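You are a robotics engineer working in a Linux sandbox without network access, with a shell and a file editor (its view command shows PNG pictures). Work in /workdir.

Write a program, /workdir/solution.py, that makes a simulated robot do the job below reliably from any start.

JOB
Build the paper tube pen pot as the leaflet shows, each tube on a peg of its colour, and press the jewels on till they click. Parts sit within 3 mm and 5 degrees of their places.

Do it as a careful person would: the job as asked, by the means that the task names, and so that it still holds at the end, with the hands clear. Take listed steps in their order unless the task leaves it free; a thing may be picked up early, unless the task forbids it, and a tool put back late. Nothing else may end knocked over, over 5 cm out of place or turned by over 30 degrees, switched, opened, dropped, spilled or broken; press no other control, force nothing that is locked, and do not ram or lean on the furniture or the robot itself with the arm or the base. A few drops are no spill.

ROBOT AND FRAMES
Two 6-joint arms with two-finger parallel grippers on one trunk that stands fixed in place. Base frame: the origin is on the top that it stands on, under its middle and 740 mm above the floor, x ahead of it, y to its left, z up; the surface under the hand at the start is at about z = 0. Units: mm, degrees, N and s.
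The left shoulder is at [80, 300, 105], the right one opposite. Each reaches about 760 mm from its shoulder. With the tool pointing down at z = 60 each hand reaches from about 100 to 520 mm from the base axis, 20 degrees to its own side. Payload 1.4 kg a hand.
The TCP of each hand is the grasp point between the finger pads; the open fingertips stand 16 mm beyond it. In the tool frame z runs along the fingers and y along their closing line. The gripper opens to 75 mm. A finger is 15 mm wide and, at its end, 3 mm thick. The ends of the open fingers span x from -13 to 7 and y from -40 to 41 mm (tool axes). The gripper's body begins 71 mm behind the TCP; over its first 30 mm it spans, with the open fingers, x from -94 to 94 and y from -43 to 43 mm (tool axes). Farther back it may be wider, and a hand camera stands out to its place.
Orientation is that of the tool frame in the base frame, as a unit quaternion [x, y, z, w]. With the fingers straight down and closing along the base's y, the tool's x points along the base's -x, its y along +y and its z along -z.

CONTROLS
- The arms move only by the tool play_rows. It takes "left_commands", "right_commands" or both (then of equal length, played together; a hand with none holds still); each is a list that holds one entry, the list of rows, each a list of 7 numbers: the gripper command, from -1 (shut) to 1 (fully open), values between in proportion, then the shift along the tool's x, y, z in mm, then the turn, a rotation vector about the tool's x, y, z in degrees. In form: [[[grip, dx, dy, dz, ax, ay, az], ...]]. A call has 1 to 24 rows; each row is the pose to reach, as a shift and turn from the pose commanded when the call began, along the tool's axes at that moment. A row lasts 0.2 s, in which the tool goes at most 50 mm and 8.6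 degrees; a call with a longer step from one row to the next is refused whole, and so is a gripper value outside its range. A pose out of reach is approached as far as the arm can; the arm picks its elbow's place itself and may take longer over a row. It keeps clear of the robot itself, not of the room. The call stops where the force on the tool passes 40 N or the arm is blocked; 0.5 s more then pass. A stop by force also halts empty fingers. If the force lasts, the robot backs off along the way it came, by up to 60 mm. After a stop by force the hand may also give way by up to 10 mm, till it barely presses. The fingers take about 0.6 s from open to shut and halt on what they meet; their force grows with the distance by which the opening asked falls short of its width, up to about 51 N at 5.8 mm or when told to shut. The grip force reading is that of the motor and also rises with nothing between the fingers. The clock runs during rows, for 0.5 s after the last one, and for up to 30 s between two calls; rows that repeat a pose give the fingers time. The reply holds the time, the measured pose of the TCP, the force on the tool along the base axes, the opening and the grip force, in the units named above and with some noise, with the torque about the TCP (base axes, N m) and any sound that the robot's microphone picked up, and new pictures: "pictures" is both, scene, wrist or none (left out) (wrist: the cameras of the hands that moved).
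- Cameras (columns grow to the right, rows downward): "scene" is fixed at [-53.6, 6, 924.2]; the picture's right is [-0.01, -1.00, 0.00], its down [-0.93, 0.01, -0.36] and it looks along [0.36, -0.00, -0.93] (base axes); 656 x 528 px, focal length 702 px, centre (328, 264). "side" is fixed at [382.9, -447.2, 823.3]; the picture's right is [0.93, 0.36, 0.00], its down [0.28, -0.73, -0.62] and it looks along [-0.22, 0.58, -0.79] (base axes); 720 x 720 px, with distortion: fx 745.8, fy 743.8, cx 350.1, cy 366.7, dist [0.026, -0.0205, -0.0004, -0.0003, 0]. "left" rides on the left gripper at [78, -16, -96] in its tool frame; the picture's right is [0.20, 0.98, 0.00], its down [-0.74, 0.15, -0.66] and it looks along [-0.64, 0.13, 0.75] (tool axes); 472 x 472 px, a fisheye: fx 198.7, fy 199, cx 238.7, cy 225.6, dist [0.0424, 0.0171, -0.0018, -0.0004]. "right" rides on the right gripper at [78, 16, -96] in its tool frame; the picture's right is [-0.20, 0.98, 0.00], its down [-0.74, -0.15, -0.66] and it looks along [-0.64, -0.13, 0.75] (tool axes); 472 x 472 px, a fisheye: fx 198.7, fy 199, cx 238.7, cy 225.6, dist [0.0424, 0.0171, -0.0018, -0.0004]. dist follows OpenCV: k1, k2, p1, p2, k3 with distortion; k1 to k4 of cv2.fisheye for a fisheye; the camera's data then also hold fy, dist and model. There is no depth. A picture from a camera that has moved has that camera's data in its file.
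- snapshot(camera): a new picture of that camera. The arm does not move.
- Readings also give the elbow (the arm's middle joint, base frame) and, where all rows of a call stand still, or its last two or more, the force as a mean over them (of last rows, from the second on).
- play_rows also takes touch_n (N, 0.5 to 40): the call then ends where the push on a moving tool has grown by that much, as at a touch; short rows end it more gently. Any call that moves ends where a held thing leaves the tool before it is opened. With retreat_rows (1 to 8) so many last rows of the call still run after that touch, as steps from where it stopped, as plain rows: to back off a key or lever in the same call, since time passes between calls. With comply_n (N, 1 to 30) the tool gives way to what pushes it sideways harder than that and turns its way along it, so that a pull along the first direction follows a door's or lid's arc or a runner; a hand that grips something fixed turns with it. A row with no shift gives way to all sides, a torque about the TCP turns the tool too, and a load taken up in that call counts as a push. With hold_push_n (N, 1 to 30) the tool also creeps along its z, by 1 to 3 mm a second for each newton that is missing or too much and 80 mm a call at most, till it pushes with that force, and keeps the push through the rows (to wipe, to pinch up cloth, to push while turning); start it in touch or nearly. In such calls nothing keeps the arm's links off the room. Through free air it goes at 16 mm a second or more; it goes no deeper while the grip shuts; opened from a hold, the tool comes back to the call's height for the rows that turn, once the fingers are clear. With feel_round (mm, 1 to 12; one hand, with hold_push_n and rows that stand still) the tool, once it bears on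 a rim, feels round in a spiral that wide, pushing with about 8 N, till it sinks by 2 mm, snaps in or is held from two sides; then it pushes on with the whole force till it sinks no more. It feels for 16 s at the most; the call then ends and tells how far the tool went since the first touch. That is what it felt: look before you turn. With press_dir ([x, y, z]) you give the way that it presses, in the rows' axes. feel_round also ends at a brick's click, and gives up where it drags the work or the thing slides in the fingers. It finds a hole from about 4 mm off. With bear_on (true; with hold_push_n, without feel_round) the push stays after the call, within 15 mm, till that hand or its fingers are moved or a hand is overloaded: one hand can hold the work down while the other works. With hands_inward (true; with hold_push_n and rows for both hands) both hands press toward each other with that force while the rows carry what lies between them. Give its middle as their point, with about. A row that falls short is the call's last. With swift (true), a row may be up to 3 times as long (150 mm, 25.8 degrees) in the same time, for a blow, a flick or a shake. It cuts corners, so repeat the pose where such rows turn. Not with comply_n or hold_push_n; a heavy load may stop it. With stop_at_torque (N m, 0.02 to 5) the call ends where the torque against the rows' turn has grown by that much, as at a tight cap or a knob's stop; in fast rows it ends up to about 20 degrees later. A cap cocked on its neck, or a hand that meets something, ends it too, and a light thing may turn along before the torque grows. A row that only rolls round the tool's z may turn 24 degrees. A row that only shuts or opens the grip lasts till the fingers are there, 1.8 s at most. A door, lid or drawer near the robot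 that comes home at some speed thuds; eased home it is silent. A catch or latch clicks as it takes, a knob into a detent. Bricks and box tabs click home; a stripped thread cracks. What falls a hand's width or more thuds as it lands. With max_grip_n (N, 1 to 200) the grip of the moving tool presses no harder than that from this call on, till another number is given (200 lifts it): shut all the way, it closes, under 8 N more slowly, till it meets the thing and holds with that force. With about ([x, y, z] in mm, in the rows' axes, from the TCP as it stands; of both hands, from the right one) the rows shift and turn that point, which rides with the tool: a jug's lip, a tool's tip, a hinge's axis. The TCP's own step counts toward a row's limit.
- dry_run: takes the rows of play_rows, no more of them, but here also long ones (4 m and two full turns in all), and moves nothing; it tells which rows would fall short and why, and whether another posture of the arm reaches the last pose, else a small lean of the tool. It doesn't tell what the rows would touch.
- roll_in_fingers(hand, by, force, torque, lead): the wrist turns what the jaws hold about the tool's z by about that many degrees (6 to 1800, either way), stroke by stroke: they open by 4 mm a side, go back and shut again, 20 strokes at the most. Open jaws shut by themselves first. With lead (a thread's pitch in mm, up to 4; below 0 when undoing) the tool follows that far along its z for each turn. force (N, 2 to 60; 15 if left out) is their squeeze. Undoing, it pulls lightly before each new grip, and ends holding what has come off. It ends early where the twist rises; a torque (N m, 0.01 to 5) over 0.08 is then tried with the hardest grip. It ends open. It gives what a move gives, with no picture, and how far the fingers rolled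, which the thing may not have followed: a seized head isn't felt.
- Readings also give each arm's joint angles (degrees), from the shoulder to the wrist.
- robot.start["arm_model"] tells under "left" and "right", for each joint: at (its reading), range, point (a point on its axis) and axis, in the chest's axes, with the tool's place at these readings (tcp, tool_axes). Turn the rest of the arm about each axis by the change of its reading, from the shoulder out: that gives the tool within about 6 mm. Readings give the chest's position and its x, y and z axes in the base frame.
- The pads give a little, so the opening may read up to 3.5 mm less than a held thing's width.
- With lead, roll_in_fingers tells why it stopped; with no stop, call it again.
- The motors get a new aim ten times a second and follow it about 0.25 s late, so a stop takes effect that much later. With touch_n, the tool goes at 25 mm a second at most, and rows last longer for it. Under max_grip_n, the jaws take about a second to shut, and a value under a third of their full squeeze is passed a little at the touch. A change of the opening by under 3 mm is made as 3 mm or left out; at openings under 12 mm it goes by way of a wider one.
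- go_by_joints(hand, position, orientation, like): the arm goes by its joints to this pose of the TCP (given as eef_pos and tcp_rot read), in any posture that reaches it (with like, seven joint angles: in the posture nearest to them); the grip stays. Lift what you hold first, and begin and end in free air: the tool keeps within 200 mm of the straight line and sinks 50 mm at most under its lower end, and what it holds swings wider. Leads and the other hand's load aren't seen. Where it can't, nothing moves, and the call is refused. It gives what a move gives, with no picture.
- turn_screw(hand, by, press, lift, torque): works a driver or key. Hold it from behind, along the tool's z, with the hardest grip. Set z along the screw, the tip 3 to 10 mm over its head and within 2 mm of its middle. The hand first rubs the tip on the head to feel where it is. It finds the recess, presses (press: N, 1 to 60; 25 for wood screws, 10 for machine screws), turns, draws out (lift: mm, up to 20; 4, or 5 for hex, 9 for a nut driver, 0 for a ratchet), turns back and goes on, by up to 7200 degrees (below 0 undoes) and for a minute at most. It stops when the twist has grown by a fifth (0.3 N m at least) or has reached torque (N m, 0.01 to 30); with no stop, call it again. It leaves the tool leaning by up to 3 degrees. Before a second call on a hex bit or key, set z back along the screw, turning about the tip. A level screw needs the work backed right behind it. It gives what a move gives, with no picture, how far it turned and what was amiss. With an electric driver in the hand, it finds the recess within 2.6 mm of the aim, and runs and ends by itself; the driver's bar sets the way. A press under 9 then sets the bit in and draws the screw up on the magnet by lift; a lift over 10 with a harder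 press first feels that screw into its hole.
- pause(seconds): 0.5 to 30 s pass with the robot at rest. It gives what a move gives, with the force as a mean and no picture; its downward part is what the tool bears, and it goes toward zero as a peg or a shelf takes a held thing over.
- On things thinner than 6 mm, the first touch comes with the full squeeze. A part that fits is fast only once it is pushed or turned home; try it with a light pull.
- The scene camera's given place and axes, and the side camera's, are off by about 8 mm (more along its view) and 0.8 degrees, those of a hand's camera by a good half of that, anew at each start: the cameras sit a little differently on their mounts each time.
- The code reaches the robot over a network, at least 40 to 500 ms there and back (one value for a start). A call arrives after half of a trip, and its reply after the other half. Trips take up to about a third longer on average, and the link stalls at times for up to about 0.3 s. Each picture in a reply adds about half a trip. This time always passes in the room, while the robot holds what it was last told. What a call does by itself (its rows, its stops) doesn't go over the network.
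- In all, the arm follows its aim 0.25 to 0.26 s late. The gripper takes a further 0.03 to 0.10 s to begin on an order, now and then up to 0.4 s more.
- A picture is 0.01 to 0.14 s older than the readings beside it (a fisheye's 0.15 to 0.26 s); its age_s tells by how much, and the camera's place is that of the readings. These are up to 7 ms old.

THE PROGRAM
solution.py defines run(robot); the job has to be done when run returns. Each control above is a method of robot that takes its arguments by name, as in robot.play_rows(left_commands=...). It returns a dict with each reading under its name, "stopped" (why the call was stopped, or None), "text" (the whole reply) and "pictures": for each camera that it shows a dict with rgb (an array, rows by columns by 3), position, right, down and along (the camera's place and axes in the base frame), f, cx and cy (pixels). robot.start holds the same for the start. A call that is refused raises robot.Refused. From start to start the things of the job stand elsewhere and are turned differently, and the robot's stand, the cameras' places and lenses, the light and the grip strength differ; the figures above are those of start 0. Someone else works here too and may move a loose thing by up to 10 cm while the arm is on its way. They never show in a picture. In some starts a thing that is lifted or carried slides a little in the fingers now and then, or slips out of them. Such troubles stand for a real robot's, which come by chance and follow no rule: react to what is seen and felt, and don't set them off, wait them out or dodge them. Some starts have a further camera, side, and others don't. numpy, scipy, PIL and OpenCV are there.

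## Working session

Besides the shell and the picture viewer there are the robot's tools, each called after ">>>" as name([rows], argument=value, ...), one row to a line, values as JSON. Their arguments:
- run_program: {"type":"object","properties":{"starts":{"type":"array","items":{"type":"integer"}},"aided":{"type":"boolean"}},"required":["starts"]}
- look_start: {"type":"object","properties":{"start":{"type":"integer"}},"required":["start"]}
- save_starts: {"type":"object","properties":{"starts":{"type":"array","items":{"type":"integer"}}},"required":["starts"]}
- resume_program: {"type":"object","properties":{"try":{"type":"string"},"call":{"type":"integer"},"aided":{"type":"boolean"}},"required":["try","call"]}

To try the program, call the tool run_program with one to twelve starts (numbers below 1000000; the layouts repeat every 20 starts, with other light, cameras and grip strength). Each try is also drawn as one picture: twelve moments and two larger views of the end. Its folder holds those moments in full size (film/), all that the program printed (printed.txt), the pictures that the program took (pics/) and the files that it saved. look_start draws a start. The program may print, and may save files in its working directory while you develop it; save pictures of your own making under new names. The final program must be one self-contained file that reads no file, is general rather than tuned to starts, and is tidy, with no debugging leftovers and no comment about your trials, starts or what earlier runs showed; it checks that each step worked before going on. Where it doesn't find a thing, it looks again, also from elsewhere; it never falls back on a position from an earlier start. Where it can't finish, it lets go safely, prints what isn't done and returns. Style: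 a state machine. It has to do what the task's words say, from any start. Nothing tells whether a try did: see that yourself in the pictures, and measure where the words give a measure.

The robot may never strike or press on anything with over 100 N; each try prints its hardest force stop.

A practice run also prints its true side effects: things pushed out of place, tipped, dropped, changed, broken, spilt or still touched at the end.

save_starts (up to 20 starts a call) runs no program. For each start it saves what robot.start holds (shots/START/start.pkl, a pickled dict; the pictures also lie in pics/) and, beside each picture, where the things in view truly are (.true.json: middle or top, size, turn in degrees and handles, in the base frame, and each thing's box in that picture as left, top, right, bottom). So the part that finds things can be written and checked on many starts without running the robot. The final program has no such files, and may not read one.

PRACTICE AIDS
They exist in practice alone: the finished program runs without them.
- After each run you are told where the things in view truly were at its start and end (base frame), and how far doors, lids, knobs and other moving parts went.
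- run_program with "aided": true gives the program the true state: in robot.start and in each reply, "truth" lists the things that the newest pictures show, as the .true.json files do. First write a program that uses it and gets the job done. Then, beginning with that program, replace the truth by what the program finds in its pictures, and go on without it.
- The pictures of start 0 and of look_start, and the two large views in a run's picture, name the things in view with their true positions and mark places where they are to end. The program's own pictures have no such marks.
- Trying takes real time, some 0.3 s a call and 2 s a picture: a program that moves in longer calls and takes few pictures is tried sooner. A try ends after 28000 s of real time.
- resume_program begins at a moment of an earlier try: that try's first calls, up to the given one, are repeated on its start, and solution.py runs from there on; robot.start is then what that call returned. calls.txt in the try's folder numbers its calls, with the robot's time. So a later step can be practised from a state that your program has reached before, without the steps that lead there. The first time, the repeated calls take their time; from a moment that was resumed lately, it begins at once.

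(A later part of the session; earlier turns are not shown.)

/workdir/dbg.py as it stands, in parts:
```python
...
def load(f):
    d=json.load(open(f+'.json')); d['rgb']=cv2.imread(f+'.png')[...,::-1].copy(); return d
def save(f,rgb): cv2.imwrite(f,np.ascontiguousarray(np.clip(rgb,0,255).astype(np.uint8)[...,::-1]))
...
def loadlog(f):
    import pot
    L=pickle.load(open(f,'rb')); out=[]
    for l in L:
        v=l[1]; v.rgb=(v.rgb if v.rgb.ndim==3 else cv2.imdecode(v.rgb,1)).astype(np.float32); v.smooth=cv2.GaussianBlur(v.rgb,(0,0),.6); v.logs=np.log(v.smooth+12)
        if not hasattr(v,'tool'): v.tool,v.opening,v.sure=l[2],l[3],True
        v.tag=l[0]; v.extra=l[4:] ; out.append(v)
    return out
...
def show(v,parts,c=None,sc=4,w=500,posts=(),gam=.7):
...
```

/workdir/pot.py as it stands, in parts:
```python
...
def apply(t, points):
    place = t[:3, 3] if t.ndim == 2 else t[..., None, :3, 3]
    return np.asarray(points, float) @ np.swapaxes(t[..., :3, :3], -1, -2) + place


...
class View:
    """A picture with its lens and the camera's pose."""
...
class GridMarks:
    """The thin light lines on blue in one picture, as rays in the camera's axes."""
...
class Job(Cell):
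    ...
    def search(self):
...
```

```bash
cd /workdir; for s in 40 47 63 48 53 55 45; do echo == $s; grep -E "TROUBLE|survey|search|TEXT|cpu" runs/015_start$s/out.txt | cut -c1-200 | grep -v "TEXT \[\]" | head -30; done
```

```text
== 40
31s #11 survey [('d', None), ('r', None), ('j', None), ('j', None), ('j', None), ('j', None)] 12 v16
402s #178    TEXT ["stopped in row 3 (left hand): the force on the tool changed by as much as was asked; the commanded pose now lies on the row's line, as far along as th"] [0.3, 0.9, 1.0]
433s #194    TEXT ["stopped in row 9 (left hand): the force on the tool changed by as much as was asked; the commanded pose now lies on the row's line, as far along as th"] [-0.9, 0.0, -0.3]
461s #207    TEXT ['heard: snap'] [-1.7, 1.1, 11.7]
493s #224    TEXT ["stopped in row 5 (left hand): the force on the tool changed by as much as was asked; the commanded pose now lies on the row's line, as far along as th"] [-0.2, 0.3, 0.8]
501s #230    TEXT ["stopped in row 6 (left hand): the force on the tool changed by as much as was asked; the commanded pose now lies on the row's line, as far along as th"] [-0.2, 0.1, -0.3]
504s #232 TROUBLE in press_on Trouble("the rim isn't seen on the pot") v220
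510s #235 TROUBLE in press_on Trouble("the rim isn't seen on the pot") v223
512s #236 TROUBLE in carry Trouble('there is no free way') v224
512s #237 TROUBLE in carry Trouble('there is no free way') v225
512s #238 TROUBLE in carry Trouble('there is no free way') v226
512s #239 TROUBLE in carry Trouble('there is no free way') v227
512s #240 TROUBLE in carry Trouble('there is no free way') v228
512s #241 TROUBLE in carry Trouble('there is no free way') v229
512s #242 TROUBLE in carry Trouble('there is no free way') v230
512s #242 cpu 71
== 47
43s #12 survey [('d', None), ('r', None), ('j', None), ('j', None), ('j', None), ('j', None)] 12 v16
455s #176    TEXT ['left hand out of reach, approached as far as the arm can: row 6 (row 6: the arm would meet the other arm; short by 11.0 mm and 0.0 degrees)'] [0.1, 1.6, 0.1]
501s #195    TEXT ["stopped in row 3 (left hand): the force on the tool changed by as much as was asked; the commanded pose now lies on the row's line, as far along as th"] [0.3, 0.1, 0.3]
533s #207    TEXT ["stopped in row 7 (right hand): the force on the tool changed by as much as was asked; the commanded pose now lies on the row's line, as far along as t"] [-0.1, -1.5, 1.3]
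552s #216    TEXT ["stopped in row 3 (right hand): the force on the tool changed by as much as was asked; the commanded pose now lies on the row's line, as far along as t"] [-1.7, -0.6, -0.7]
557s #219    TEXT ["stopped in row 4 (right hand): the force on the tool changed by as much as was asked; the commanded pose now lies on the row's line, as far along as t"] [-0.9, -1.3, -0.7]
576s #229    TEXT ["stopped in row 8 (right hand): the force on the tool changed by as much as was asked; the commanded pose now lies on the row's line, as far along as t"] [0.1, -1.0, -1.0]
610s #244    TEXT ["stopped in row 5 (right hand): the force on the tool changed by as much as was asked; the commanded pose now lies on the row's line, as far along as t"] [0.6, 0.4, 1.5]
618s #248    TEXT ['heard: snap'] [0.5, -1.6, 17.4]
665s #270    TEXT ["stopped in row 5 (right hand): the force on the tool changed by as much as was asked; the commanded pose now lies on the row's line, as far along as t"] [-0.5, 0.4, -1.5]
669s #272    TEXT ['heard: snap'] [1.5, -0.6, 15.2]
673s #274    TEXT ["stopped in row 6 (right hand): the force on the tool changed by as much as was asked; the commanded pose now lies on the row's line, as far along as t"] [1.3, 0.1, 2.6]
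675s #275    TEXT ["stopped in row 5 (right hand): the force on the tool changed by as much as was asked; the commanded pose now lies on the row's line, as far along as t"] [-0.7, -0.4, 3.2]
675s #275 TROUBLE in true_up Trouble("the rim isn't seen on the pot") v251
684s #278 TROUBLE in press_on Trouble('the right hand was stopped: the arm fell short') v253
692s #281 TROUBLE in press_on Trouble("the rim isn't seen on the pot") v256
701s #284    TEXT ["stopped in row 3 (right hand): the force on the tool changed by as much as was asked; the commanded pose now lies on the row's line, as far along as t"] [-0.2, -0.6, 2.9]
701s #284 TROUBLE in press_on Trouble("the right hand was stopped: stopped in row 3 (right hand): the force on the tool changed by as much as was asked; the commanded pose now lies on the row's line, 
711s #287 TROUBLE in press_on Trouble("the rim isn't seen on the pot") v261
725s #292 TROUBLE in carry Trouble('the jewel sits too askew in the fingers') v266
728s #293 TROUBLE in carry Trouble('the jewel sits too askew in the fingers') v267
734s #296 TROUBLE in press_on Trouble("the rim isn't seen on the pot") v270
736s #297 TROUBLE in carry Trouble('the jewel sits too askew in the fingers') v271
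736s #297 cpu 51
== 63
27s #10 survey [('d', None), ('r', None), ('j', None), ('j', None), ('j', None), ('j', None)] 12 v14
362s #168    TEXT ["stopped in row 4 (left hand): the force on the tool changed by as much as was asked; the commanded pose now lies on the row's line, as far along as th"] [0.0, 0.4, 0.9]
452s #214    TEXT ['heard: snap'] [-0.3, 0.9, 10.1]
476s #227    TEXT ["stopped in row 5 (left hand): the force on the tool changed by as much as was asked; the commanded pose now lies on the row's line, as far along as th"] [-0.3, -0.1, 1.1]
479s #229    TEXT ['heard: snap'] [-0.5, 0.5, 15.3]
504s #243    TEXT ["stopped in row 5 (left hand): the force on the tool changed by as much as was asked; the commanded pose now lies on the row's line, as far along as th"] [-0.4, 0.5, 1.6]
508s #245    TEXT ['heard: snap'] [-0.4, 0.5, 14.5]
512s #248    TEXT ["stopped in row 4 (left hand): the force on the tool changed by as much as was asked; the commanded pose now lies on the row's line, as far along as th"] [-0.3, 1.2, 2.2]
512s #248 TROUBLE in true_up Trouble("the rim isn't seen on the pot") v229
519s #251 TROUBLE in press_on Trouble("the rim isn't seen on the pot") v232
527s #254 TROUBLE in press_on Trouble("the rim isn't seen on the pot") v235
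529s #255 TROUBLE in carry Trouble('there is no free way') v236
529s #256 TROUBLE in carry Trouble('there is no free way') v237
529s #257 TROUBLE in carry Trouble('there is no free way') v238
529s #258 TROUBLE in carry Trouble('there is no free way') v239
529s #259 TROUBLE in carry Trouble('there is no free way') v240
529s #260 TROUBLE in carry Trouble('there is no free way') v241
529s #260 cpu 56
== 48
35s #11 survey [('d', None), ('r', None), ('j', None), ('j', None), ('j', None), ('j', None)] 12 v16
357s #129 TROUBLE in choose Trouble('there is no free way') v123
397s #140    TEXT ['right hand out of reach, approached as far as the arm can: row 5 (row 5: joint 4 at its end (1 is at the shoulder); short by 8.0 mm and 0.0 degrees)'] [0.7, 0.3, -0.2]
397s #140 TROUBLE in search Trouble('the right arm was stopped on its way: the arm fell short') v127
431s #150    TEXT ['right hand out of reach, approached as far as the arm can: row 5 (row 5: joint 4 at its end (1 is at the shoulder); short by 7.0 mm and 0.0 degrees)'] [-0.3, 0.6, -1.3]
431s #150 TROUBLE in search Trouble('the right arm was stopped on its way: the arm fell short') v131
465s #160    TEXT ["right hand out of reach, approached as far as the arm can: row 5 (row 5: the arm can't take that pose from this posture; short by 11.0 mm and 1.0 degr"] [1.4, 1.5, -0.2]
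465s #160 TROUBLE in search Trouble('the right arm was stopped on its way: the arm fell short') v135
499s #170 TROUBLE in search Trouble('the right arm was stopped on its way: the arm fell short') v139
534s #180    TEXT ['right hand out of reach, approached as far as the arm can: row 5 (row 5: joint 4 at its end (1 is at the shoulder); short by 9.0 mm and 1.0 degrees)'] [1.1, 1.4, -1.2]
534s #180 TROUBLE in search Trouble('the right arm was stopped on its way: the arm fell short') v143
568s #190    TEXT ["right hand out of reach, approached as far as the arm can: row 5 (row 5: the arm can't take that pose from this posture; short by 9.0 mm and 0.0 degre"] [0.5, 1.6, -0.8]
568s #190 TROUBLE in search Trouble('the right arm was stopped on its way: the arm fell short') v147
602s #200    TEXT ['right hand out of reach, approached as far as the arm can: row 5 (row 5: joint 4 at its end (1 is at the shoulder); short by 9.0 mm and 1.0 degrees)'] [0.5, 0.1, 0.5]
602s #200 TROUBLE in search Trouble('the right arm was stopped on its way: the arm fell short') v151
636s #210    TEXT ["right hand out of reach, approached as far as the arm can: row 5 (row 5: the arm can't take that pose from this posture; short by 9.0 mm and 0.0 degre"] [0.1, -0.4, -0.7]
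636s #210 TROUBLE in search Trouble('the right arm was stopped on its way: the arm fell short') v155
636s #210 cpu 39
== 53
27s #10 survey [('d', None), ('r', None), ('j', None), ('j', None), ('j', None), ('j', None)] 12 v14
386s #175    TEXT ["stopped in row 3 (left hand): the force on the tool changed by as much as was asked; the commanded pose now lies on the row's line, as far along as th"] [0.0, 0.9, 0.5]
415s #188    TEXT ["stopped in row 9 (left hand): the force on the tool changed by as much as was asked; the commanded pose now lies on the row's line, as far along as th"] [-1.0, 0.4, -0.7]
446s #203    TEXT ['heard: snap'] [-1.0, 0.9, 12.4]
478s #223    TEXT ["stopped in row 5 (left hand): the force on the tool changed by as much as was asked; the commanded pose now lies on the row's line, as far along as th"] [0.4, 0.6, 1.1]
483s #226    TEXT ["stopped in row 6 (left hand): the force on the tool changed by as much as was asked; the commanded pose now lies on the row's line, as far along as th"] [-1.7, -0.3, 0.8]
487s #230 TROUBLE in press_on Trouble("the rim isn't seen on the pot") v217
493s #233 TROUBLE in press_on Trouble("the rim isn't seen on the pot") v220
495s #234 TROUBLE in carry Trouble('the jewel sits too askew in the fingers') v221
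495s #235 TROUBLE in carry Trouble('the jewel sits too askew in the fingers') v222
495s #236 TROUBLE in carry Trouble('the jewel sits too askew in the fingers') v223
495s #237 TROUBLE in carry Trouble('the jewel sits too askew in the fingers') v224
495s #238 TROUBLE in carry Trouble('the jewel sits too askew in the fingers') v225
495s #239 TROUBLE in carry Trouble('the jewel sits too askew in the fingers') v226
495s #240 TROUBLE in carry Trouble('the jewel sits too askew in the fingers') v227
495s #240 cpu 42
== 55
28s #11 survey [('d', None), ('r', None), ('j', None), ('j', None), ('j', None), ('j', None)] 12 v16
425s #200    TEXT ["stopped in row 9 (left hand): the force on the tool changed by as much as was asked; the commanded pose now lies on the row's line, as far along as th"] [0.1, 0.4, -1.3]
451s #211    TEXT ["stopped in row 5 (left hand): the force on the tool changed by as much as was asked; the commanded pose now lies on the row's line, as far along as th"] [-1.0, 1.4, 0.3]
455s #213    TEXT ['heard: snap'] [-1.2, 0.5, 14.4]
485s #231    TEXT ["stopped in row 4 (left hand): the force on the tool changed by as much as was asked; the commanded pose now lies on the row's line, as far along as th"] [-0.5, 0.6, 1.5]
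488s #233    TEXT ["stopped in row 4 (left hand): the force on the tool changed by as much as was asked; the commanded pose now lies on the row's line, as far along as th"] [-0.8, 1.3, -0.1]
494s #238 TROUBLE in press_on Trouble("the rim isn't seen on the pot") v224
500s #241 TROUBLE in press_on Trouble("the rim isn't seen on the pot") v227
501s #242 TROUBLE in carry Trouble('the jewel sits too askew in the fingers') v228
501s #243 TROUBLE in carry Trouble('the jewel sits too askew in the fingers') v229
501s #244 TROUBLE in carry Trouble('the jewel sits too askew in the fingers') v230
501s #245 TROUBLE in carry Trouble('the jewel sits too askew in the fingers') v231
501s #246 TROUBLE in carry Trouble('the jewel sits too askew in the fingers') v232
501s #247 TROUBLE in carry Trouble('the jewel sits too askew in the fingers') v233
501s #248 TROUBLE in carry Trouble('the jewel sits too askew in the fingers') v234
501s #248 cpu 44
== 45
34s #11 survey [('d', None), ('r', None), ('j', None), ('j', None), ('j', None), ('j', None)] 12 v16
227s #91    TEXT ["stopped in row 6 (left hand): the force on the tool changed by as much as was asked; the commanded pose now lies on the row's line, as far along as th"] [-0.9, 0.8, -0.9]
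232s #94    TEXT ["stopped in row 4 (left hand): the force on the tool changed by as much as was asked; the commanded pose now lies on the row's line, as far along as th"] [0.4, 0.6, -0.7]
237s #97    TEXT ["stopped in row 6 (left hand): the force on the tool changed by as much as was asked; the commanded pose now lies on the row's line, as far along as th"] [-0.4, 0.3, -0.6]
456s #190    TEXT ["stopped in row 3 (left hand): the force on the tool changed by as much as was asked; the commanded pose now lies on the row's line, as far along as th"] [-1.3, 1.1, -0.6]
488s #205    TEXT ["stopped in row 9 (left hand): the force on the tool changed by as much as was asked; the commanded pose now lies on the row's line, as far along as th"] [0.4, -0.2, -1.5]
524s #223    TEXT ["stopped in row 5 (left hand): the force on the tool changed by as much as was asked; the commanded pose now lies on the row's line, as far along as th"] [0.8, -0.3, 0.7]
526s #224    TEXT ['heard: snap'] [-0.1, 1.0, 11.3]
556s #239    TEXT ["stopped in row 5 (left hand): the force on the tool changed by as much as was asked; the commanded pose now lies on the row's line, as far along as th"] [-0.4, 0.5, 0.1]
560s #241    TEXT ["stopped in row 4 (left hand): the force on the tool changed by as much as was asked; the commanded pose now lies on the row's line, as far along as th"] [-0.5, 0.3, -0.3]
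565s #245 TROUBLE in press_on Trouble("the rim isn't seen on the pot") v232
568s #246 TROUBLE in carry Trouble('the jewel sits too askew in the fingers') v233
568s #247 TROUBLE in carry Trouble('the jewel sits too askew in the fingers') v234
568s #248 TROUBLE in carry Trouble('the jewel sits too askew in the fingers') v235
568s #249 TROUBLE in carry Trouble('the jewel sits too askew in the fingers') v236
568s #250 TROUBLE in carry Trouble('the jewel sits too askew in the fingers') v237
568s #251 TROUBLE in carry Trouble('the jewel sits too askew in the fingers') v238
568s #252 TROUBLE in carry Trouble('the jewel sits too askew in the fingers') v239
568s #253 TROUBLE in carry Trouble('the jewel sits too askew in the fingers') v240
568s #253 cpu 47
```

```bash
cd /workdir && sed -n '/^4[45][0-9]s/,$p' runs/015_start40/out.txt | cut -c1-190 | head -90
```

```text
450s #201     watch v191 d=[-0.  0.  0.  0.  0. -0.] q=0.90 op=16.8 off=[197.3  31.4  14.4] tilt=0.2 F=[0.0, 0.0, -0.3]
453s #202     watch v192 d=[-0.  0.  0.  0. -0.  0.] q=0.85 op=16.8 off=[ 0.  -0.3 35.1] tilt=0.5 F=[-0.6, 0.6, -0.8]
454s #203     watch v193 d=[-0.  0.  0. -0.  0. -0.] q=0.83 op=16.8 off=[-0.2  0.7 15.8] tilt=0.3 F=[1.4, -1.4, 1.5]
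454s #203       rim [  0.5   2.8  -0.1   0.1   0.1 -90.2] off [-0.2 -2.3 15.9]
456s #204     watch v194 d=[ 0. -0.  0.  0.  0.  0.] q=0.83 op=16.8 off=[ 1.  -0.4 15.3] tilt=0.2 F=[1.3, -1.1, 0.2]
456s #204       rim [  0.5   2.7  -0.2   0.1   0.1 -90.1] off [ 0.9 -0.3 15.4]
457s #205     watch v195 d=[ 0. -0.  0. -0.  0. -0.] q=0.75 op=16.8 off=[0.5 0.3 7.1] tilt=0.1 F=[1.2, 0.2, -0.1]
457s #205       rim [  0.5   2.7  -0.4   0.1   0.1 -90. ] off [0.5 0.3 7.3]
459s #206     watch v196 d=[0. 0. 0. 0. 0. 0.] q=0.47 op=16.8 off=[0.8 0.2 1.7] tilt=0.3 F=[0.2, -0.2, 3.5]
459s #206       rim [  1.3   1.7  -0.    0.1   0.1 -88.5] off [-0.7  0.5  1.3]
461s #207    TEXT ['heard: snap'] [-1.7, 1.1, 11.7]
462s #208     watch v197 d=[ 0.  0.  0. -0.  0. -0.] q=0.51 op=16.8 off=[-0.3 -0.2  0.5] tilt=0.3 F=[-0.2, 0.5, 0.5]
462s #208       rim [  1.6   1.   -0.3   0.1   0.1 -88.2] off [-0.7  0.3  0.7]
464s #209     watch v198 d=[ 0.  0.  0. -0. -0. -0.] q=0.51 op=16.8 off=[-0.   1.5  0.4] tilt=0.1 F=[-0.3, 0.8, 0.0]
464s #209       rim [  0.2   0.6  -0.4   0.1   0.1 -89.1] off [-0.7  0.4  0.5]
467s #211   check v199 [ 0.   0.4 -0.7 -0.   0.  -0. ] 0.7 choose
467s #211 CHOOSE left  jewel at [213.4 -82.2] seat 2 cost 2.4 rel -5 pitch 30 turn 0.0
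481s #218     watch v206 d=[ 0.  0.  0.  0.  0. -0.] q=0.88 op=16.8 off=[ 243.8 -111.7   16.5] tilt=0.3 F=[-0.7, 0.6, -1.6]
486s #219     watch v207 d=[ 0. -0.  0.  0. -0. -0.] q=0.88 op=16.8 off=[ 0.3 -1.1 36.9] tilt=0.2 F=[-0.4, 1.2, -1.0]
488s #220     watch v208 d=[-0. -0.  0.  0. -0. -0.] q=0.90 op=16.8 off=[-0.1  1.1 14.7] tilt=0.5 F=[0.1, -0.7, -0.4]
488s #220       rim [ -0.4   1.7   0.2   0.1   0.1 -88.5] off [ 0.8  0.7 14.2]
489s #221     watch v209 d=[ 0.  0.  0. -0. -0.  0.] q=0.87 op=16.8 off=[ 0.8 -0.3  7.8] tilt=0.3 F=[0.3, -0.8, 1.4]
489s #221       rim [ -0.9   2.    0.5   0.1   0.1 -88.9] off [ 1.2 -0.8  7.4]
490s #222     watch v210 d=[ 0.  0.  0. -0. -0.  0.] q=0.89 op=16.8 off=[ 0.5 -0.3  7.6] tilt=0.2 F=[0.6, -0.3, -0.2]
490s #222       rim [ -1.2   2.2   0.9   0.1   0.1 -91.4] off [-0.4 -1.7  7.3]
492s #223     watch v211 d=[ 0.  0.  0. -0. -0.  0.] q=0.90 op=16.8 off=[-0.6 -0.6  7.3] tilt=0.3 F=[-0.7, -0.5, 0.5]
492s #223       rim [ -1.1   2.3   0.8   0.1   0.1 -90.4] off [-0.2 -0.3  7.4]
493s #224    TEXT ["stopped in row 5 (left hand): the force on the tool changed by as much as was asked; the commanded pose now lies on the row's line, as far along as th"] [-0.2, 0.3, 0.8]
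493s #224     watch v212 d=[ 0.  0.  0.  0. -0. -0.] q=0.91 op=16.8 off=[ 0.3 -0.1  2.9] tilt=0.2 F=[-0.2, 0.3, 0.8]
493s #224       rim [ -0.5   1.8   0.9   0.1   0.1 -90.1] off [-0.1  0.5  2.8]
495s #225     watch v213 d=[0. 0. 0. 0. 0. 0.] q=0.89 op=16.8 off=[0.1 0.1 7. ] tilt=0.2 F=[-0.2, -0.3, -1.5]
495s #225       rim [ -1.2   2.1   0.9   0.1   0.1 -89.4] off [1.2 0.2 6.9]
496s #226     watch v214 d=[ 0. -0.  0. -0.  0.  0.] q=0.90 op=16.8 off=[1.1 0.4 7.2] tilt=0.3 F=[0.8, 0.8, -0.2]
496s #226       rim [ -1.2   2.    1.    0.1   0.1 -91. ] off [ 0.3 -0.4  7.2]
497s #227     watch v215 d=[ 0. -0.  0. -0.  0.  0.] q=0.91 op=16.8 off=[-1.5 -0.6  8. ] tilt=0.3 F=[0.0, -0.7, 1.2]
497s #227       rim [ -2.2   2.7   1.4   0.1   0.1 -91.3] off [-0.5 -1.4  7.6]
498s #228     watch v216 d=[-0. -0.  0. -0.  0.  0.] q=0.89 op=16.8 off=[0.6 0.1 7.5] tilt=0.2 F=[1.1, -1.3, 0.7]
498s #228       rim [ -1.1   1.9   1.    0.1   0.1 -88.5] off [1.1 2.1 7.9]
500s #229     watch v217 d=[ 0.  0.  0. -0. -0. -0.] q=0.92 op=16.8 off=[0.2 2.2 6.8] tilt=0.4 F=[0.4, 0.1, -0.8]
500s #229       rim [  0.6   0.7   0.2   0.1   0.1 -91.9] off [-2.6  1.3  7.6]
501s #230    TEXT ["stopped in row 6 (left hand): the force on the tool changed by as much as was asked; the commanded pose now lies on the row's line, as far along as th"] [-0.2, 0.1, -0.3]
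501s #230     watch v218 d=[ 0.  0.  0.  0. -0.  0.] q=0.89 op=16.8 off=[-1.  -1.3  3.4] tilt=0.3 F=[-0.2, 0.1, -0.3]
501s #230       rim [  5.1  -1.2  -0.6   0.1   0.1 -94. ] off [-4.9 -1.8  4.2]
503s #231     watch v219 d=[-0. -0.  0.  0.  0. -0.] q=0.86 op=16.8 off=[-0.6 -0.4  6.4] tilt=0.3 F=[0.0, 0.0, -0.9]
503s #231       rim [  8.8   1.2  -0.7   0.1   0.1 -94. ] off [ 1.8 -7.9  6.5]
504s #232     watch v220 d=[-0.  0.  0. -0.  0.  0.] q=0.88 op=16.8 off=[ 0.5 -0.1  7.7] tilt=0.3 F=[-0.8, -0.8, 0.9]
504s #232 TROUBLE in press_on Trouble("the rim isn't seen on the pot") v220
506s #233     watch v221 d=[-0. -0.  0.  0.  0. -0.] q=0.84 op=16.8 off=[ 27.1 -15.4 118.6] tilt=0.4 F=[-0.2, -0.1, -0.4]
509s #234     watch v222 d=[ 0.  0.  0. -0. -0. -0.] q=0.89 op=16.8 off=[ 0.   0.1 34.5] tilt=0.2 F=[-0.5, 0.0, 0.6]
510s #235     watch v223 d=[ 0.1  0.4  3.2  0.1 16.  -0.1] q=0.90 op=16.8 off=[ 1.2 -0.3 11.9] tilt=16.5 F=[0.0, 0.2, 1.1]
510s #235 TROUBLE in press_on Trouble("the rim isn't seen on the pot") v223
512s #236     watch v224 d=[ 0.  0.  0.  0. -0. -0.] q=0.89 op=16.8 off=[-307.7 -127.4  111.2] tilt=16.0 F=[-0.7, 0.0, -0.6]
512s #236 TROUBLE in carry Trouble('there is no free way') v224
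512s #237     watch v225 d=[-0.  0.  0.  0. -0.  0.] q=0.88 op=16.8 off=[452.1 227.7 111.7] tilt=16.0 F=[-0.7, 0.0, -0.6]
512s #237 TROUBLE in carry Trouble('there is no free way') v225
512s #238     watch v226 d=[ 0.  0.  0.  0. -0.  0.] q=0.90 op=16.8 off=[452.3 227.7 111.6] tilt=15.9 F=[-0.7, 0.0, -0.6]
512s #238 TROUBLE in carry Trouble('there is no free way') v226
512s #239     watch v227 d=[ 0. -0.  0. -0.  0. -0.] q=0.91 op=16.8 off=[452.1 227.8 111.5] tilt=15.9 F=[-0.7, 0.0, -0.6]
512s #239 TROUBLE in carry Trouble('there is no free way') v227
512s #240     watch v228 d=[ 0.  0.  0.  0. -0.  0.] q=0.90 op=16.8 off=[452.1 227.7 111.7] tilt=15.9 F=[-0.7, 0.0, -0.6]
512s #240 TROUBLE in carry Trouble('there is no free way') v228
512s #241     watch v229 d=[ 0.  0.  0. -0.  0.  0.] q=0.92 op=16.8 off=[452.  227.7 111.6] tilt=15.9 F=[-0.7, 0.0, -0.6]
512s #241 TROUBLE in carry Trouble('there is no free way') v229
512s #242     watch v230 d=[ 0.  0.  0. -0. -0.  0.] q=0.90 op=16.8 off=[452.2 227.8 111.6] tilt=15.9 F=[-0.7, 0.0, -0.6]
512s #242 TROUBLE in carry Trouble('there is no free way') v230
512s #242 cpu 71
```

```bash
cd /workdir && cat mont.py; cat > t16.py <<'E'
import sys
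from dbg import *
from pot import *
run=sys.argv[1]; idx=list(map(int,sys.argv[2].split(','))); sc=int(sys.argv[3]) if len(sys.argv)>3 else 2
w=int(sys.argv[4]) if len(sys.argv)>4 else 500
L=loadlog(f'runs/{run}/log.pkl'); ims=[]
for i in idx:
    v=L[i]; (base,parts,fx),k,held=v.extra
    ps=[p for p in parts if p.placed and p.name in('rim',)]
    c=None
    if k is not None:
        p=parts[k]
        if held is not None: p.pose=v.tool@held
        ps=[p]+[q for q in ps if q is not p]
    if v.tool is not None: c=apply(v.tool,[0,0,25])
    elif not ps: ps=parts
    v.tag=f'{i} {v.tag}'
    ims.append(show(v,ps,c,sc,w))
n=3 if len(ims)>4 else 2
while len(ims)%n: ims.append(ims[0]*0)
save('v/a.png',np.vstack([np.hstack(ims[i:i+n]) for i in range(0,len(ims),n)]))
E
python3 t16.py 015_start40 194,197,208,212,217,220 2 520
```

```text
import cv2, numpy as np, sys
def mont(ims, cols):
    h=max(i.shape[0] for i in ims); w=max(i.shape[1] for i in ims)
    rows=(len(ims)+cols-1)//cols
    o=np.zeros((rows*h,cols*w,3),np.uint8)
    for k,i in enumerate(ims):
        o[(k//cols)*h:(k//cols)*h+i.shape[0],(k%cols)*w:(k%cols)*w+i.shape[1]]=i
    return o
```

View /workdir/v/a.png

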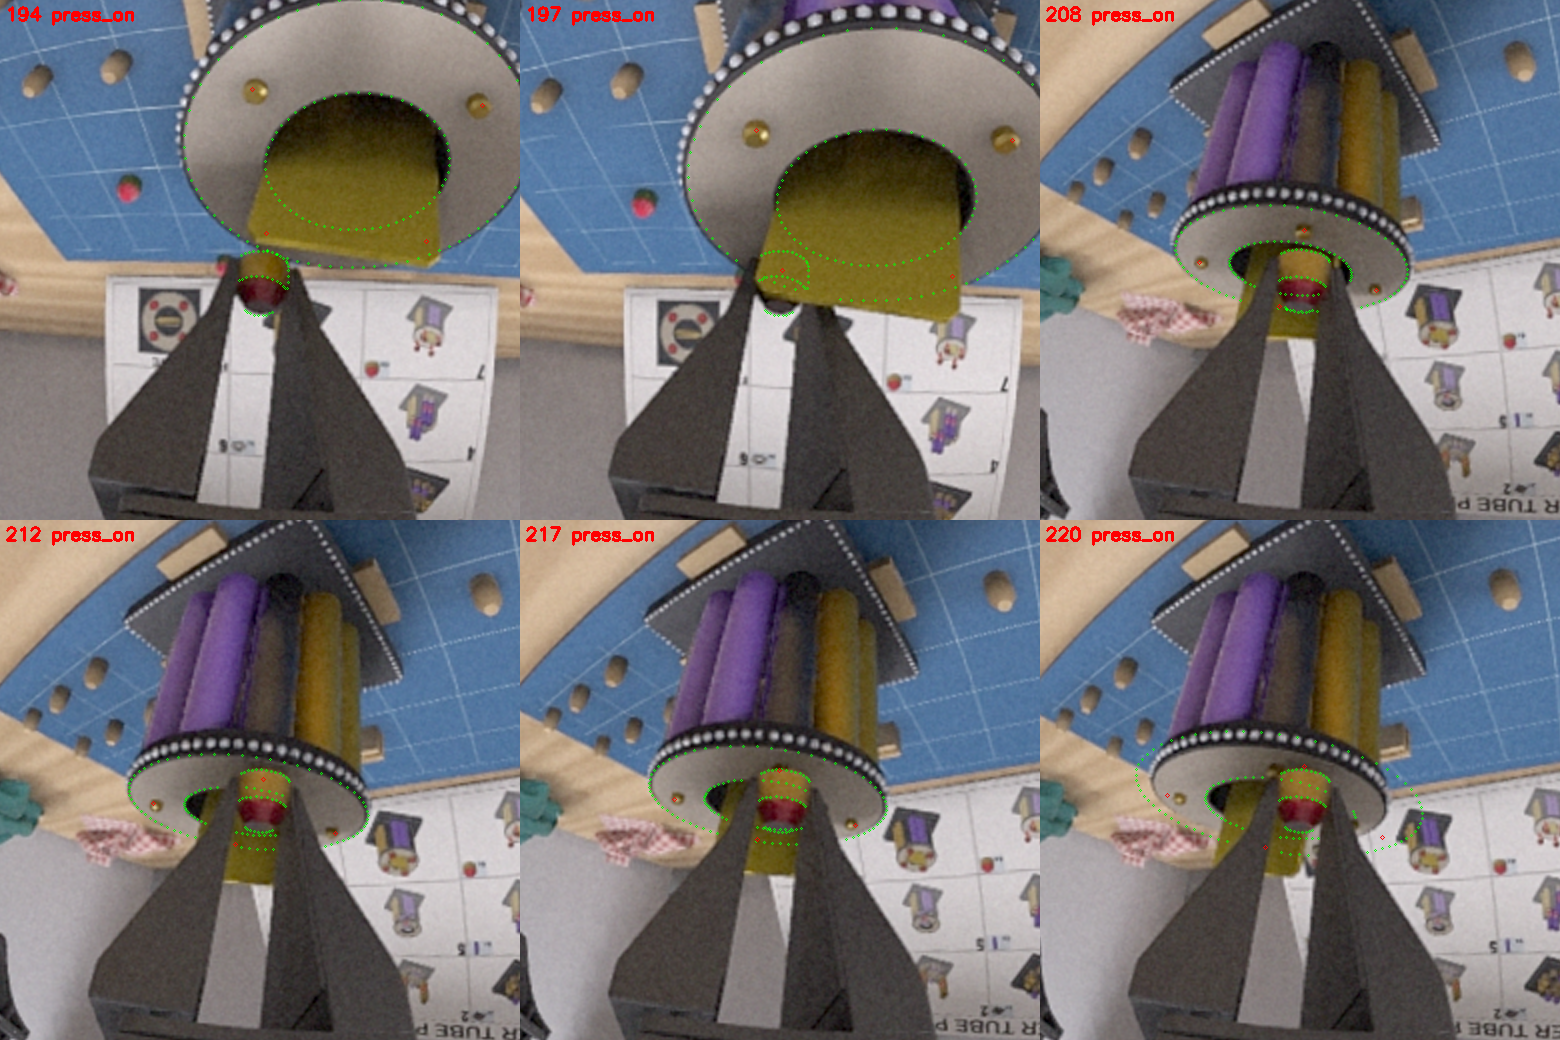

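```bash
cd /workdir && sed -n '/^2[0-9][0-9]s/p' runs/015_start45/out.txt | cut -c1-170 | head -34; ls runs/015_start44/pics; grep -h "watch" runs/015_start*/out.txt | awk '{print}' | python3 -c "
import sys,re,numpy as np
n=0
for l in sys.stdin:
    d=np.array(re.search(r'd=\[(.*?)\]',l).group(1).split(),float); n+=1
    if abs(d[:3]).max()>2.5 or abs(d[3:]).max()>4: print(l.strip()[:150])
print(n)" | head -50
```

```text
212s #83     watch v82 d=[-0.  0. -0.  0. -0. -0.] q=0.89 op=18.2 off=[  46.6 -140.    88.9] tilt=0.2 F=[-0.6, 0.9, -0.9]
214s #84     watch v83 d=[-0.  0. -0.  0.  0.  0.] q=0.88 op=18.2 off=[-3.8 -5.2 98.7] tilt=0.2 F=[0.2, 0.5, 0.0]
216s #85     watch v84 d=[-0.  0.  0.  0.  0.  0.] q=0.88 op=18.2 off=[-4.3 -4.8 99.7] tilt=0.1 F=[0.1, 0.3, -1.1]
219s #86     watch v85 d=[ 0.  0.  0.  0. -0.  0.] q=0.71 op=18.2 off=[-5.3 -4.6 50. ] tilt=0.1 F=[-0.1, -0.6, 0.1]
220s #87     watch v86 d=[ 13.    0.3 -10.8   0.   14.7  -0. ] q=0.87 op=18.2 off=[-11.8  11.   42.8] tilt=14.6 F=[0.2, -0.8, -0.1]
222s #88     watch v87 d=[ 0.5  1.1 -0.2 -0.4  0.3  0.2] q=0.85 op=18.2 off=[-6.9  7.8 36.6] tilt=2.3 F=[-0.3, 0.1, 0.4]
224s #89     watch v88 d=[-0.1  0.7  0.8 -0.2 -0.2  0.1] q=0.82 op=18.1 off=[ 0.8  1.1 38.7] tilt=0.6 F=[-0.5, 0.4, 0.6]
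225s #90     watch v89 d=[-0.  0. -0.  0.  0.  0.] q=0.80 op=18.1 off=[ 0.6  0.1 40.2] tilt=0.3 F=[-0.9, 0.7, -1.0]
227s #91    TEXT ["stopped in row 6 (left hand): the force on the tool changed by as much as was asked; the commanded pose now lies on the row's line, as far along as th"
227s #91     watch v90 d=[ 0.6  0.2  0.3 -0.1  0.3  0.1] q=0.85 op=18.2 off=[ 9.3 -8.9 36.7] tilt=2.3 F=[-0.9, 0.8, -0.9]
229s #92     watch v91 d=[-0.  0. -0. -0.  0.  0.] q=0.86 op=18.1 off=[-1.   1.3 40.3] tilt=0.1 F=[-0.2, 0.3, -1.2]
230s #93     watch v92 d=[-0. -0. -0. -0. -0. -0.] q=0.86 op=18.1 off=[-0.4 -0.9 42.2] tilt=0.3 F=[-0.2, -1.0, -0.7]
232s #94    TEXT ["stopped in row 4 (left hand): the force on the tool changed by as much as was asked; the commanded pose now lies on the row's line, as far along as th"
232s #94     watch v93 d=[-0.2  0.4 -0.6 -0.2  0.2  0.1] q=0.86 op=18.2 off=[ 2.4 -0.9 37.3] tilt=0.2 F=[0.4, 0.6, -0.7]
233s #95     watch v94 d=[ 0.  0.  0. -0. -0. -0.] q=0.87 op=18.2 off=[ 0.4  0.8 39.9] tilt=0.4 F=[-0.3, -0.4, -0.8]
235s #96     watch v95 d=[-0.  0.  0. -0.  0.  0.] q=0.86 op=18.2 off=[ 1.4  0.3 41.4] tilt=0.3 F=[-0.2, -0.7, 0.2]
237s #97    TEXT ["stopped in row 6 (left hand): the force on the tool changed by as much as was asked; the commanded pose now lies on the row's line, as far along as th"
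237s #97     watch v96 d=[-1.1  0.7 -0.7 -0.3 -0.2  0.2] q=0.78 op=18.2 off=[12.1 -7.8 37. ] tilt=2.8 F=[-0.4, 0.3, -0.6]
239s #98     watch v97 d=[ 0.  0.  0. -0. -0.  0.] q=0.80 op=18.2 off=[-1.8  4.2 38.9] tilt=0.6 F=[-0.1, -0.9, 0.0]
240s #99     watch v98 d=[-0.  0. -0. -0.  0. -0.] q=0.79 op=18.2 off=[-2.3  2.7 40.5] tilt=0.4 F=[0.7, 0.1, -0.5]
242s #100     watch v99 d=[-0.1 -0.3 -0.5  0.2  0.1 -0.1] q=0.84 op=18.1 off=[-3.9  0.9 20.6] tilt=0.8 F=[-0.2, 0.3, 0.5]
246s #102   check v100 [ 0.1 -0.1  7.9  0.1 -0.  -0. ] 0.42 choose
246s #102 CHOOSE left black tube at [ -40.  -221.1] seat 4 cost 1.8 rel 14 pitch 30 turn -300.0
260s #108    grid lost 106
260s #108     watch v106 d=[ 0.  0. -0.  0.  0.  0.] q=0.94 op=18.2 off=[  -7.7 -250.8   88.1] tilt=0.2 F=[1.0, 1.8, -1.3]
263s #109     watch v107 d=[-0.  0.  0. -0. -0. -0.] q=0.92 op=18.2 off=[ 6.  -4.9 98. ] tilt=0.1 F=[0.9, -0.9, 0.9]
264s #110     watch v108 d=[-0.  0.  0.  0.  0.  0.] q=0.93 op=18.2 off=[  5.   -5.  100.8] tilt=0.2 F=[-0.3, -0.1, -0.7]
267s #111     watch v109 d=[ 0.  0.  0. -0. -0. -0.] q=0.93 op=18.2 off=[ 6.2 -6.  49.1] tilt=0.3 F=[0.8, -0.8, 1.0]
269s #112     watch v110 d=[ 0.3 -0.9 -0.2  0.3  0.3 -0.1] q=0.91 op=18.2 off=[-0.5  0.2 41.3] tilt=0.5 F=[-0.9, -0.7, -1.7]
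271s #113     watch v111 d=[ 0. -0.  0.  0. -0.  0.] q=0.93 op=18.2 off=[-0.6 -0.  20.2] tilt=0.0 F=[-0.4, 0.1, -0.5]
275s #115   check v112 [-0.4  0.1 -0.4 -0.  -0.   0. ] 0.9 choose
275s #115 CHOOSE left black tube at [-39.9 115.3] seat 4 cost 1.9 rel -46 pitch 30 turn -270.0
288s #121     watch v118 d=[ 0.  0.  0. -0.  0. -0.] q=0.79 op=18.1 off=[-6.  85.1 87.8] tilt=0.3 F=[0.0, -0.5, -0.1]
293s #122     watch v119 d=[ 0.3 -0.4 -0.4  0.1  0.4 -0. ] q=0.83 op=18.1 off=[ -5.9   2.7 101.1] tilt=0.5 F=[-0.9, 0.4, -0.9]
000_left.json
000_left.png
000_right.json
000_right.png
000_scene.json
000_scene.png
000_side.json
000_side.png
425s #189     watch v180 d=[-12.1   1.4   4.6  -0.4  -6.9   0.6] q=0.95 op=2.0 off=[  1.7 -12.6  37.5] tilt=6.9 F=[0.0, 0.4, -0.4]
510s #235     watch v223 d=[ 0.1  0.4  3.2  0.1 16.  -0.1] q=0.90 op=16.8 off=[ 1.2 -0.3 11.9] tilt=16.5 F=[0.0, 0.2, 1.1]
220s #87     watch v86 d=[ 13.    0.3 -10.8   0.   14.7  -0. ] q=0.87 op=18.2 off=[-11.8  11.   42.8] tilt=14.6 F=[0.2, -0.8, -0.1]
545s #213     watch v197 d=[-13.4  -2.    2.    0.9  -7.1  -0.7] q=0.81 op=2.0 off=[ 2.2 13.3 41. ] tilt=6.9 F=[-0.2, -0.2, 1.0]
699s #283     watch v258 d=[-2.8 -0.3  4.1  0.1  1.5 -0. ] q=0.88 op=17.0 off=[ 4.7  0.5 32.9] tilt=1.8 F=[-1.3, -0.4, -0.6]
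717s #289     watch v263 d=[-1.8 -0.5 10.3  0.  24.1  0. ] q=0.60 op=17.0 off=[-2.2  7.3 28. ] tilt=23.8 F=[-0.4, 0.3, 0.1]
720s #290     watch v264 d=[  0.6  -0.2  -5.9   0.  -16.6   0.1] q=0.76 op=17.0 off=[-3.  -7.9 37.2] tilt=16.0 F=[0.3, 1.4, -0.1]
724s #291     watch v265 d=[ 0.5  0.1 -3.3 -0.1 -7.8  0. ] q=0.71 op=17.0 off=[ 2.5 -1.1 39. ] tilt=8.4 F=[-1.3, 0.7, -0.4]
725s #292     watch v266 d=[-14.2   0.1   0.5   0.  -17.8  -0. ] q=0.59 op=17.0 off=[-1.3 11.9 42.5] tilt=18.1 F=[-1.0, -0.5, -0.6]
728s #293     watch v267 d=[ 0.2 -0.2  0.3 -0.  -4.6  0.1] q=0.64 op=17.0 off=[ -0.6  14.2 111.9] tilt=22.2 F=[-0.1, -1.1, -1.2]
729s #294     watch v268 d=[11.7 -0.3 -0.4  0.1 13.5  0.1] q=0.69 op=17.0 off=[  2.6   3.9 118.7] tilt=8.8 F=[-0.4, -0.8, -1.3]
186s #83     watch v82 d=[ 6.4  0.4 -1.3 -0.3  6.2  0.1] q=0.84 op=19.0 off=[-4.7  4.1 38.5] tilt=6.3 F=[0.3, -1.2, 0.6]
187s #84     watch v83 d=[ 8.6 -0.4 -5.3  0.2  5.2 -0.1] q=0.85 op=19.0 off=[-9.   7.9 41.2] tilt=5.4 F=[0.6, 0.0, -0.3]
188s #85     watch v84 d=[-8.8 -0.1  6.8  0.3 -3.5 -0.1] q=0.91 op=19.0 off=[ 3.7 -5.7 39.4] tilt=2.8 F=[-0.4, 0.2, 0.9]
356s #164     watch v155 d=[10.  -1.7 -7.2  0.9  8.3 -0.4] q=0.78 op=18.2 off=[-1.  12.8 41.6] tilt=8.4 F=[-0.6, 0.1, -0.2]
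450s #213     watch v201 d=[-3.6 -0.1  5.9  0.   4.6 -0. ] q=0.99 op=16.7 off=[ 4.1 -4.  -2.9] tilt=4.5 F=[0.9, 0.6, 3.8]
527s #254     watch v235 d=[ -1.4   0.1  12.1  -0.  -16.2  -0. ] q=0.81 op=16.7 off=[ 8.4 -0.3  5.4] tilt=16.8 F=[0.4, -1.0, 2.0]
529s #255     watch v236 d=[-3.   0.9 -5.6 -0.3  7.8  0. ] q=0.95 op=16.7 off=[555.9  51.6  78.1] tilt=8.6 F=[-1.6, 0.6, -0.7]
852
```

View /workdir/runs/015_start44/pics/000_scene.png

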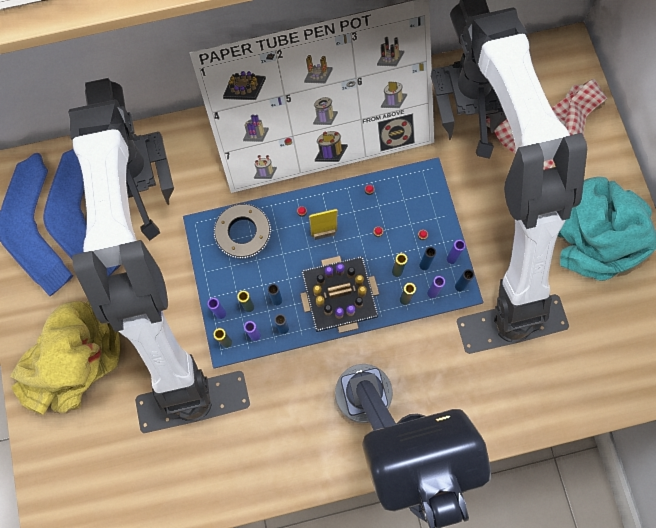

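```bash
cd /workdir && python3 t16.py 015_start45 85,86,87,90,99,100 2 520; cat runs/015_start44/pics/000_scene.json; python3 - <<'E'
from dbg import *
from pot import *
v=View(load('runs/015_start44/pics/000_scene'))
m=GridMarks(v); print(m.count)
E
```

```text
{"position": [-101.3, 73.4, 1314.8], "right": [-0.2478, -0.9688, 0.0], "down": [-0.9355, 0.2392, -0.2602], "along": [0.2521, -0.0645, -0.9656], "f": 725.3, "cx": 328.0, "cy": 264.0, "age_s": 0.106}2460
```

View /workdir/v/a.png

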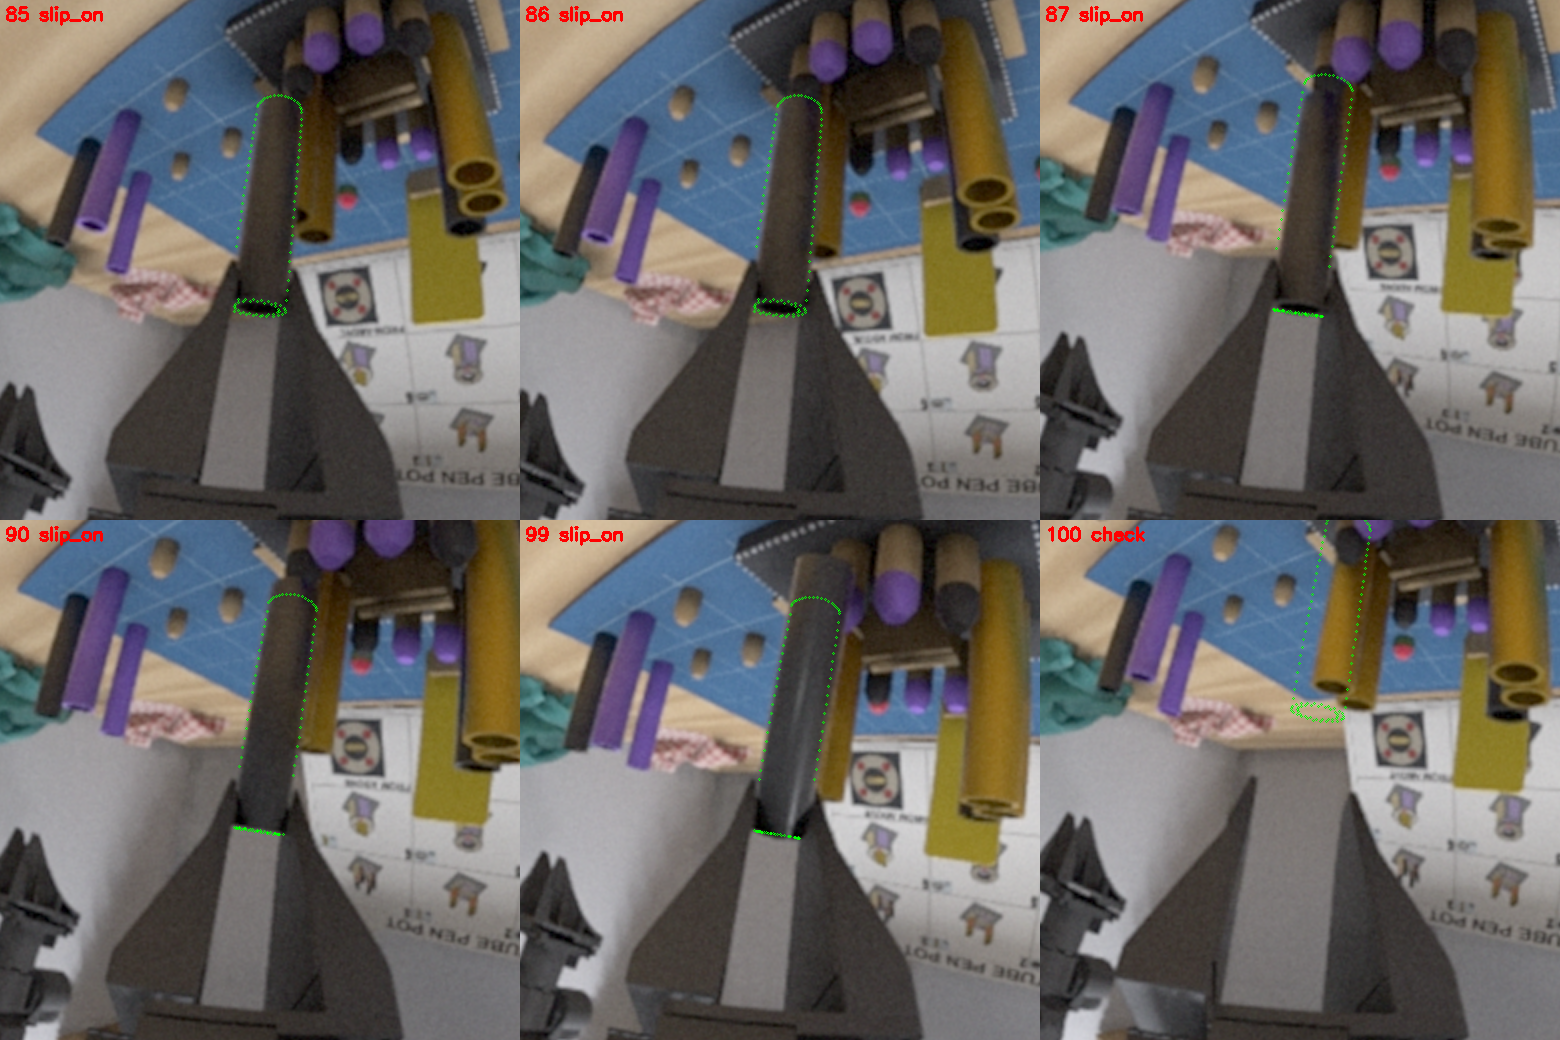

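```bash
cd /workdir && python3 - <<'E'
import re,glob,numpy as np
for f in sorted(glob.glob('runs/015_*/out.txt')):
    cur=''
    for l in open(f):
        if 'CHOOSE' in l: cur=re.sub(r' at .*?\]','',l.split('CHOOSE')[1].strip())
        if 'watch' in l:
            d=np.array(re.search(r'd=\[(.*?)\]',l).group(1).split(),float); off=np.array(re.search(r'off=\[(.*?)\]',l).group(1).split(),float)
            if (abs(d[:3]).max()>1.3 or abs(d[3:]).max()>1.5) and 'TROUBLE' not in l: print(f[14:16],l.split()[3],d,re.search(r'q=\S+',l).group(0),'h',off[2],cur[:22],cur.split('pitch')[1][:3])
E
grep -h "CHOOSE.*jewel" runs/015_start*/out.txt | cut -c1-100; python3 t16.py 015_start40 222,223,224,179,180,181 3 520
```

```text
40 v180 [-12.1   1.4   4.6  -0.4  -6.9   0.6] q=0.95 h 37.5 left  divider seat 0 c  30
40 v223 [ 0.1  0.4  3.2  0.1 16.  -0.1] q=0.90 h 11.9 left  jewel seat 2 cos  30
45 v86 [ 13.    0.3 -10.8   0.   14.7  -0. ] q=0.87 h 42.8 left black tube seat 7  30
45 v176 [ 1.  -0.9 -1.9  1.5  0.  -2.7] q=0.90 h 33.7 left  rim seat 0 cost   22
47 v197 [-13.4  -2.    2.    0.9  -7.1  -0.7] q=0.81 h 41.0 right  divider seat 0   30
47 v258 [-2.8 -0.3  4.1  0.1  1.5 -0. ] q=0.88 h 32.9 right  jewel seat 1 co  22
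47 v263 [-1.8 -0.5 10.3  0.  24.1  0. ] q=0.60 h 28.0 right  jewel seat 1 co  22
47 v264 [  0.6  -0.2  -5.9   0.  -16.6   0.1] q=0.76 h 37.2 right  jewel seat 1 co  22
47 v265 [ 0.5  0.1 -3.3 -0.1 -7.8  0. ] q=0.71 h 39.0 right  jewel seat 1 co  22
47 v266 [-14.2   0.1   0.5   0.  -17.8  -0. ] q=0.59 h 42.5 right  jewel seat 1 co  22
47 v267 [ 0.2 -0.2  0.3 -0.  -4.6  0.1] q=0.64 h 111.9 right  jewel seat 1 co  22
47 v268 [11.7 -0.3 -0.4  0.1 13.5  0.1] q=0.69 h 118.7 right  jewel seat 1 co  22
63 v82 [ 6.4  0.4 -1.3 -0.3  6.2  0.1] q=0.84 h 38.5 left black tube seat 7  22
63 v83 [ 8.6 -0.4 -5.3  0.2  5.2 -0.1] q=0.85 h 41.2 left black tube seat 7  22
63 v84 [-8.8 -0.1  6.8  0.3 -3.5 -0.1] q=0.91 h 39.4 left black tube seat 7  22
63 v155 [10.  -1.7 -7.2  0.9  8.3 -0.4] q=0.78 h 41.6 left purple tube seat   30
63 v159 [ 0.5  1.7 -0.2 -0.7  0.3  0.4] q=0.79 h 35.7 left purple tube seat   30
63 v168 [ 1.  -0.2 -1.1  0.6  1.2 -2.8] q=0.93 h 34.1 left  rim seat 0 cost   22
63 v201 [-3.6 -0.1  5.9  0.   4.6 -0. ] q=0.99 h -2.9 left  jewel seat 0 cos  22
63 v235 [ -1.4   0.1  12.1  -0.  -16.2  -0. ] q=0.81 h 5.4 left  jewel seat 2 cos  22
63 v236 [-3.   0.9 -5.6 -0.3  7.8  0. ] q=0.95 h 78.1 left  jewel seat 2 cos  22
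437s #196 CHOOSE left  jewel at [167.3  60.1] seat 2 cost 2.1 rel -2 pitch 22 turn 0.0
467s #211 CHOOSE left  jewel at [213.4 -82.2] seat 2 cost 2.4 rel -5 pitch 30 turn 0.0
492s #207 CHOOSE left  jewel at [123.6  73.4] seat 3 cost 2.0 rel 0 pitch 22 turn 0.0
532s #227 CHOOSE left  jewel at [ 53.8 155.3] seat 1 cost 2.1 rel -8 pitch 22 turn -15.0
580s #231 CHOOSE right  jewel at [199.2 -63.9] seat 3 cost 2.4 rel 4 pitch 22 turn 90.0
627s #253 CHOOSE right  jewel at [180.2 107. ] seat 1 cost 2.8 rel 9 pitch 22 turn 75.0
418s #190 CHOOSE left  jewel at [208.4  67.9] seat 3 cost 1.9 rel -4 pitch 22 turn -15.0
451s #206 CHOOSE left  jewel at [101.5  52. ] seat 1 cost 2.1 rel -28 pitch 22 turn 15.0
429s #202 CHOOSE left  jewel at [207.7 177.2] seat 0 cost 1.9 rel -3 pitch 22 turn 330.0
461s #217 CHOOSE left  jewel at [202.4 -75.3] seat 2 cost 1.9 rel -2 pitch 22 turn 0.0
425s #199 CHOOSE left  jewel at [  62.3 -209. ] seat 0 cost 1.9 rel -11 pitch 22 turn 30.0
456s #217 CHOOSE left  jewel at [162.5 -24.9] seat 1 cost 2.0 rel -22 pitch 22 turn -315.0
485s #233 CHOOSE left  jewel at [143.4 -65.2] seat 2 cost 2.1 rel 29 pitch 22 turn 315.0
```

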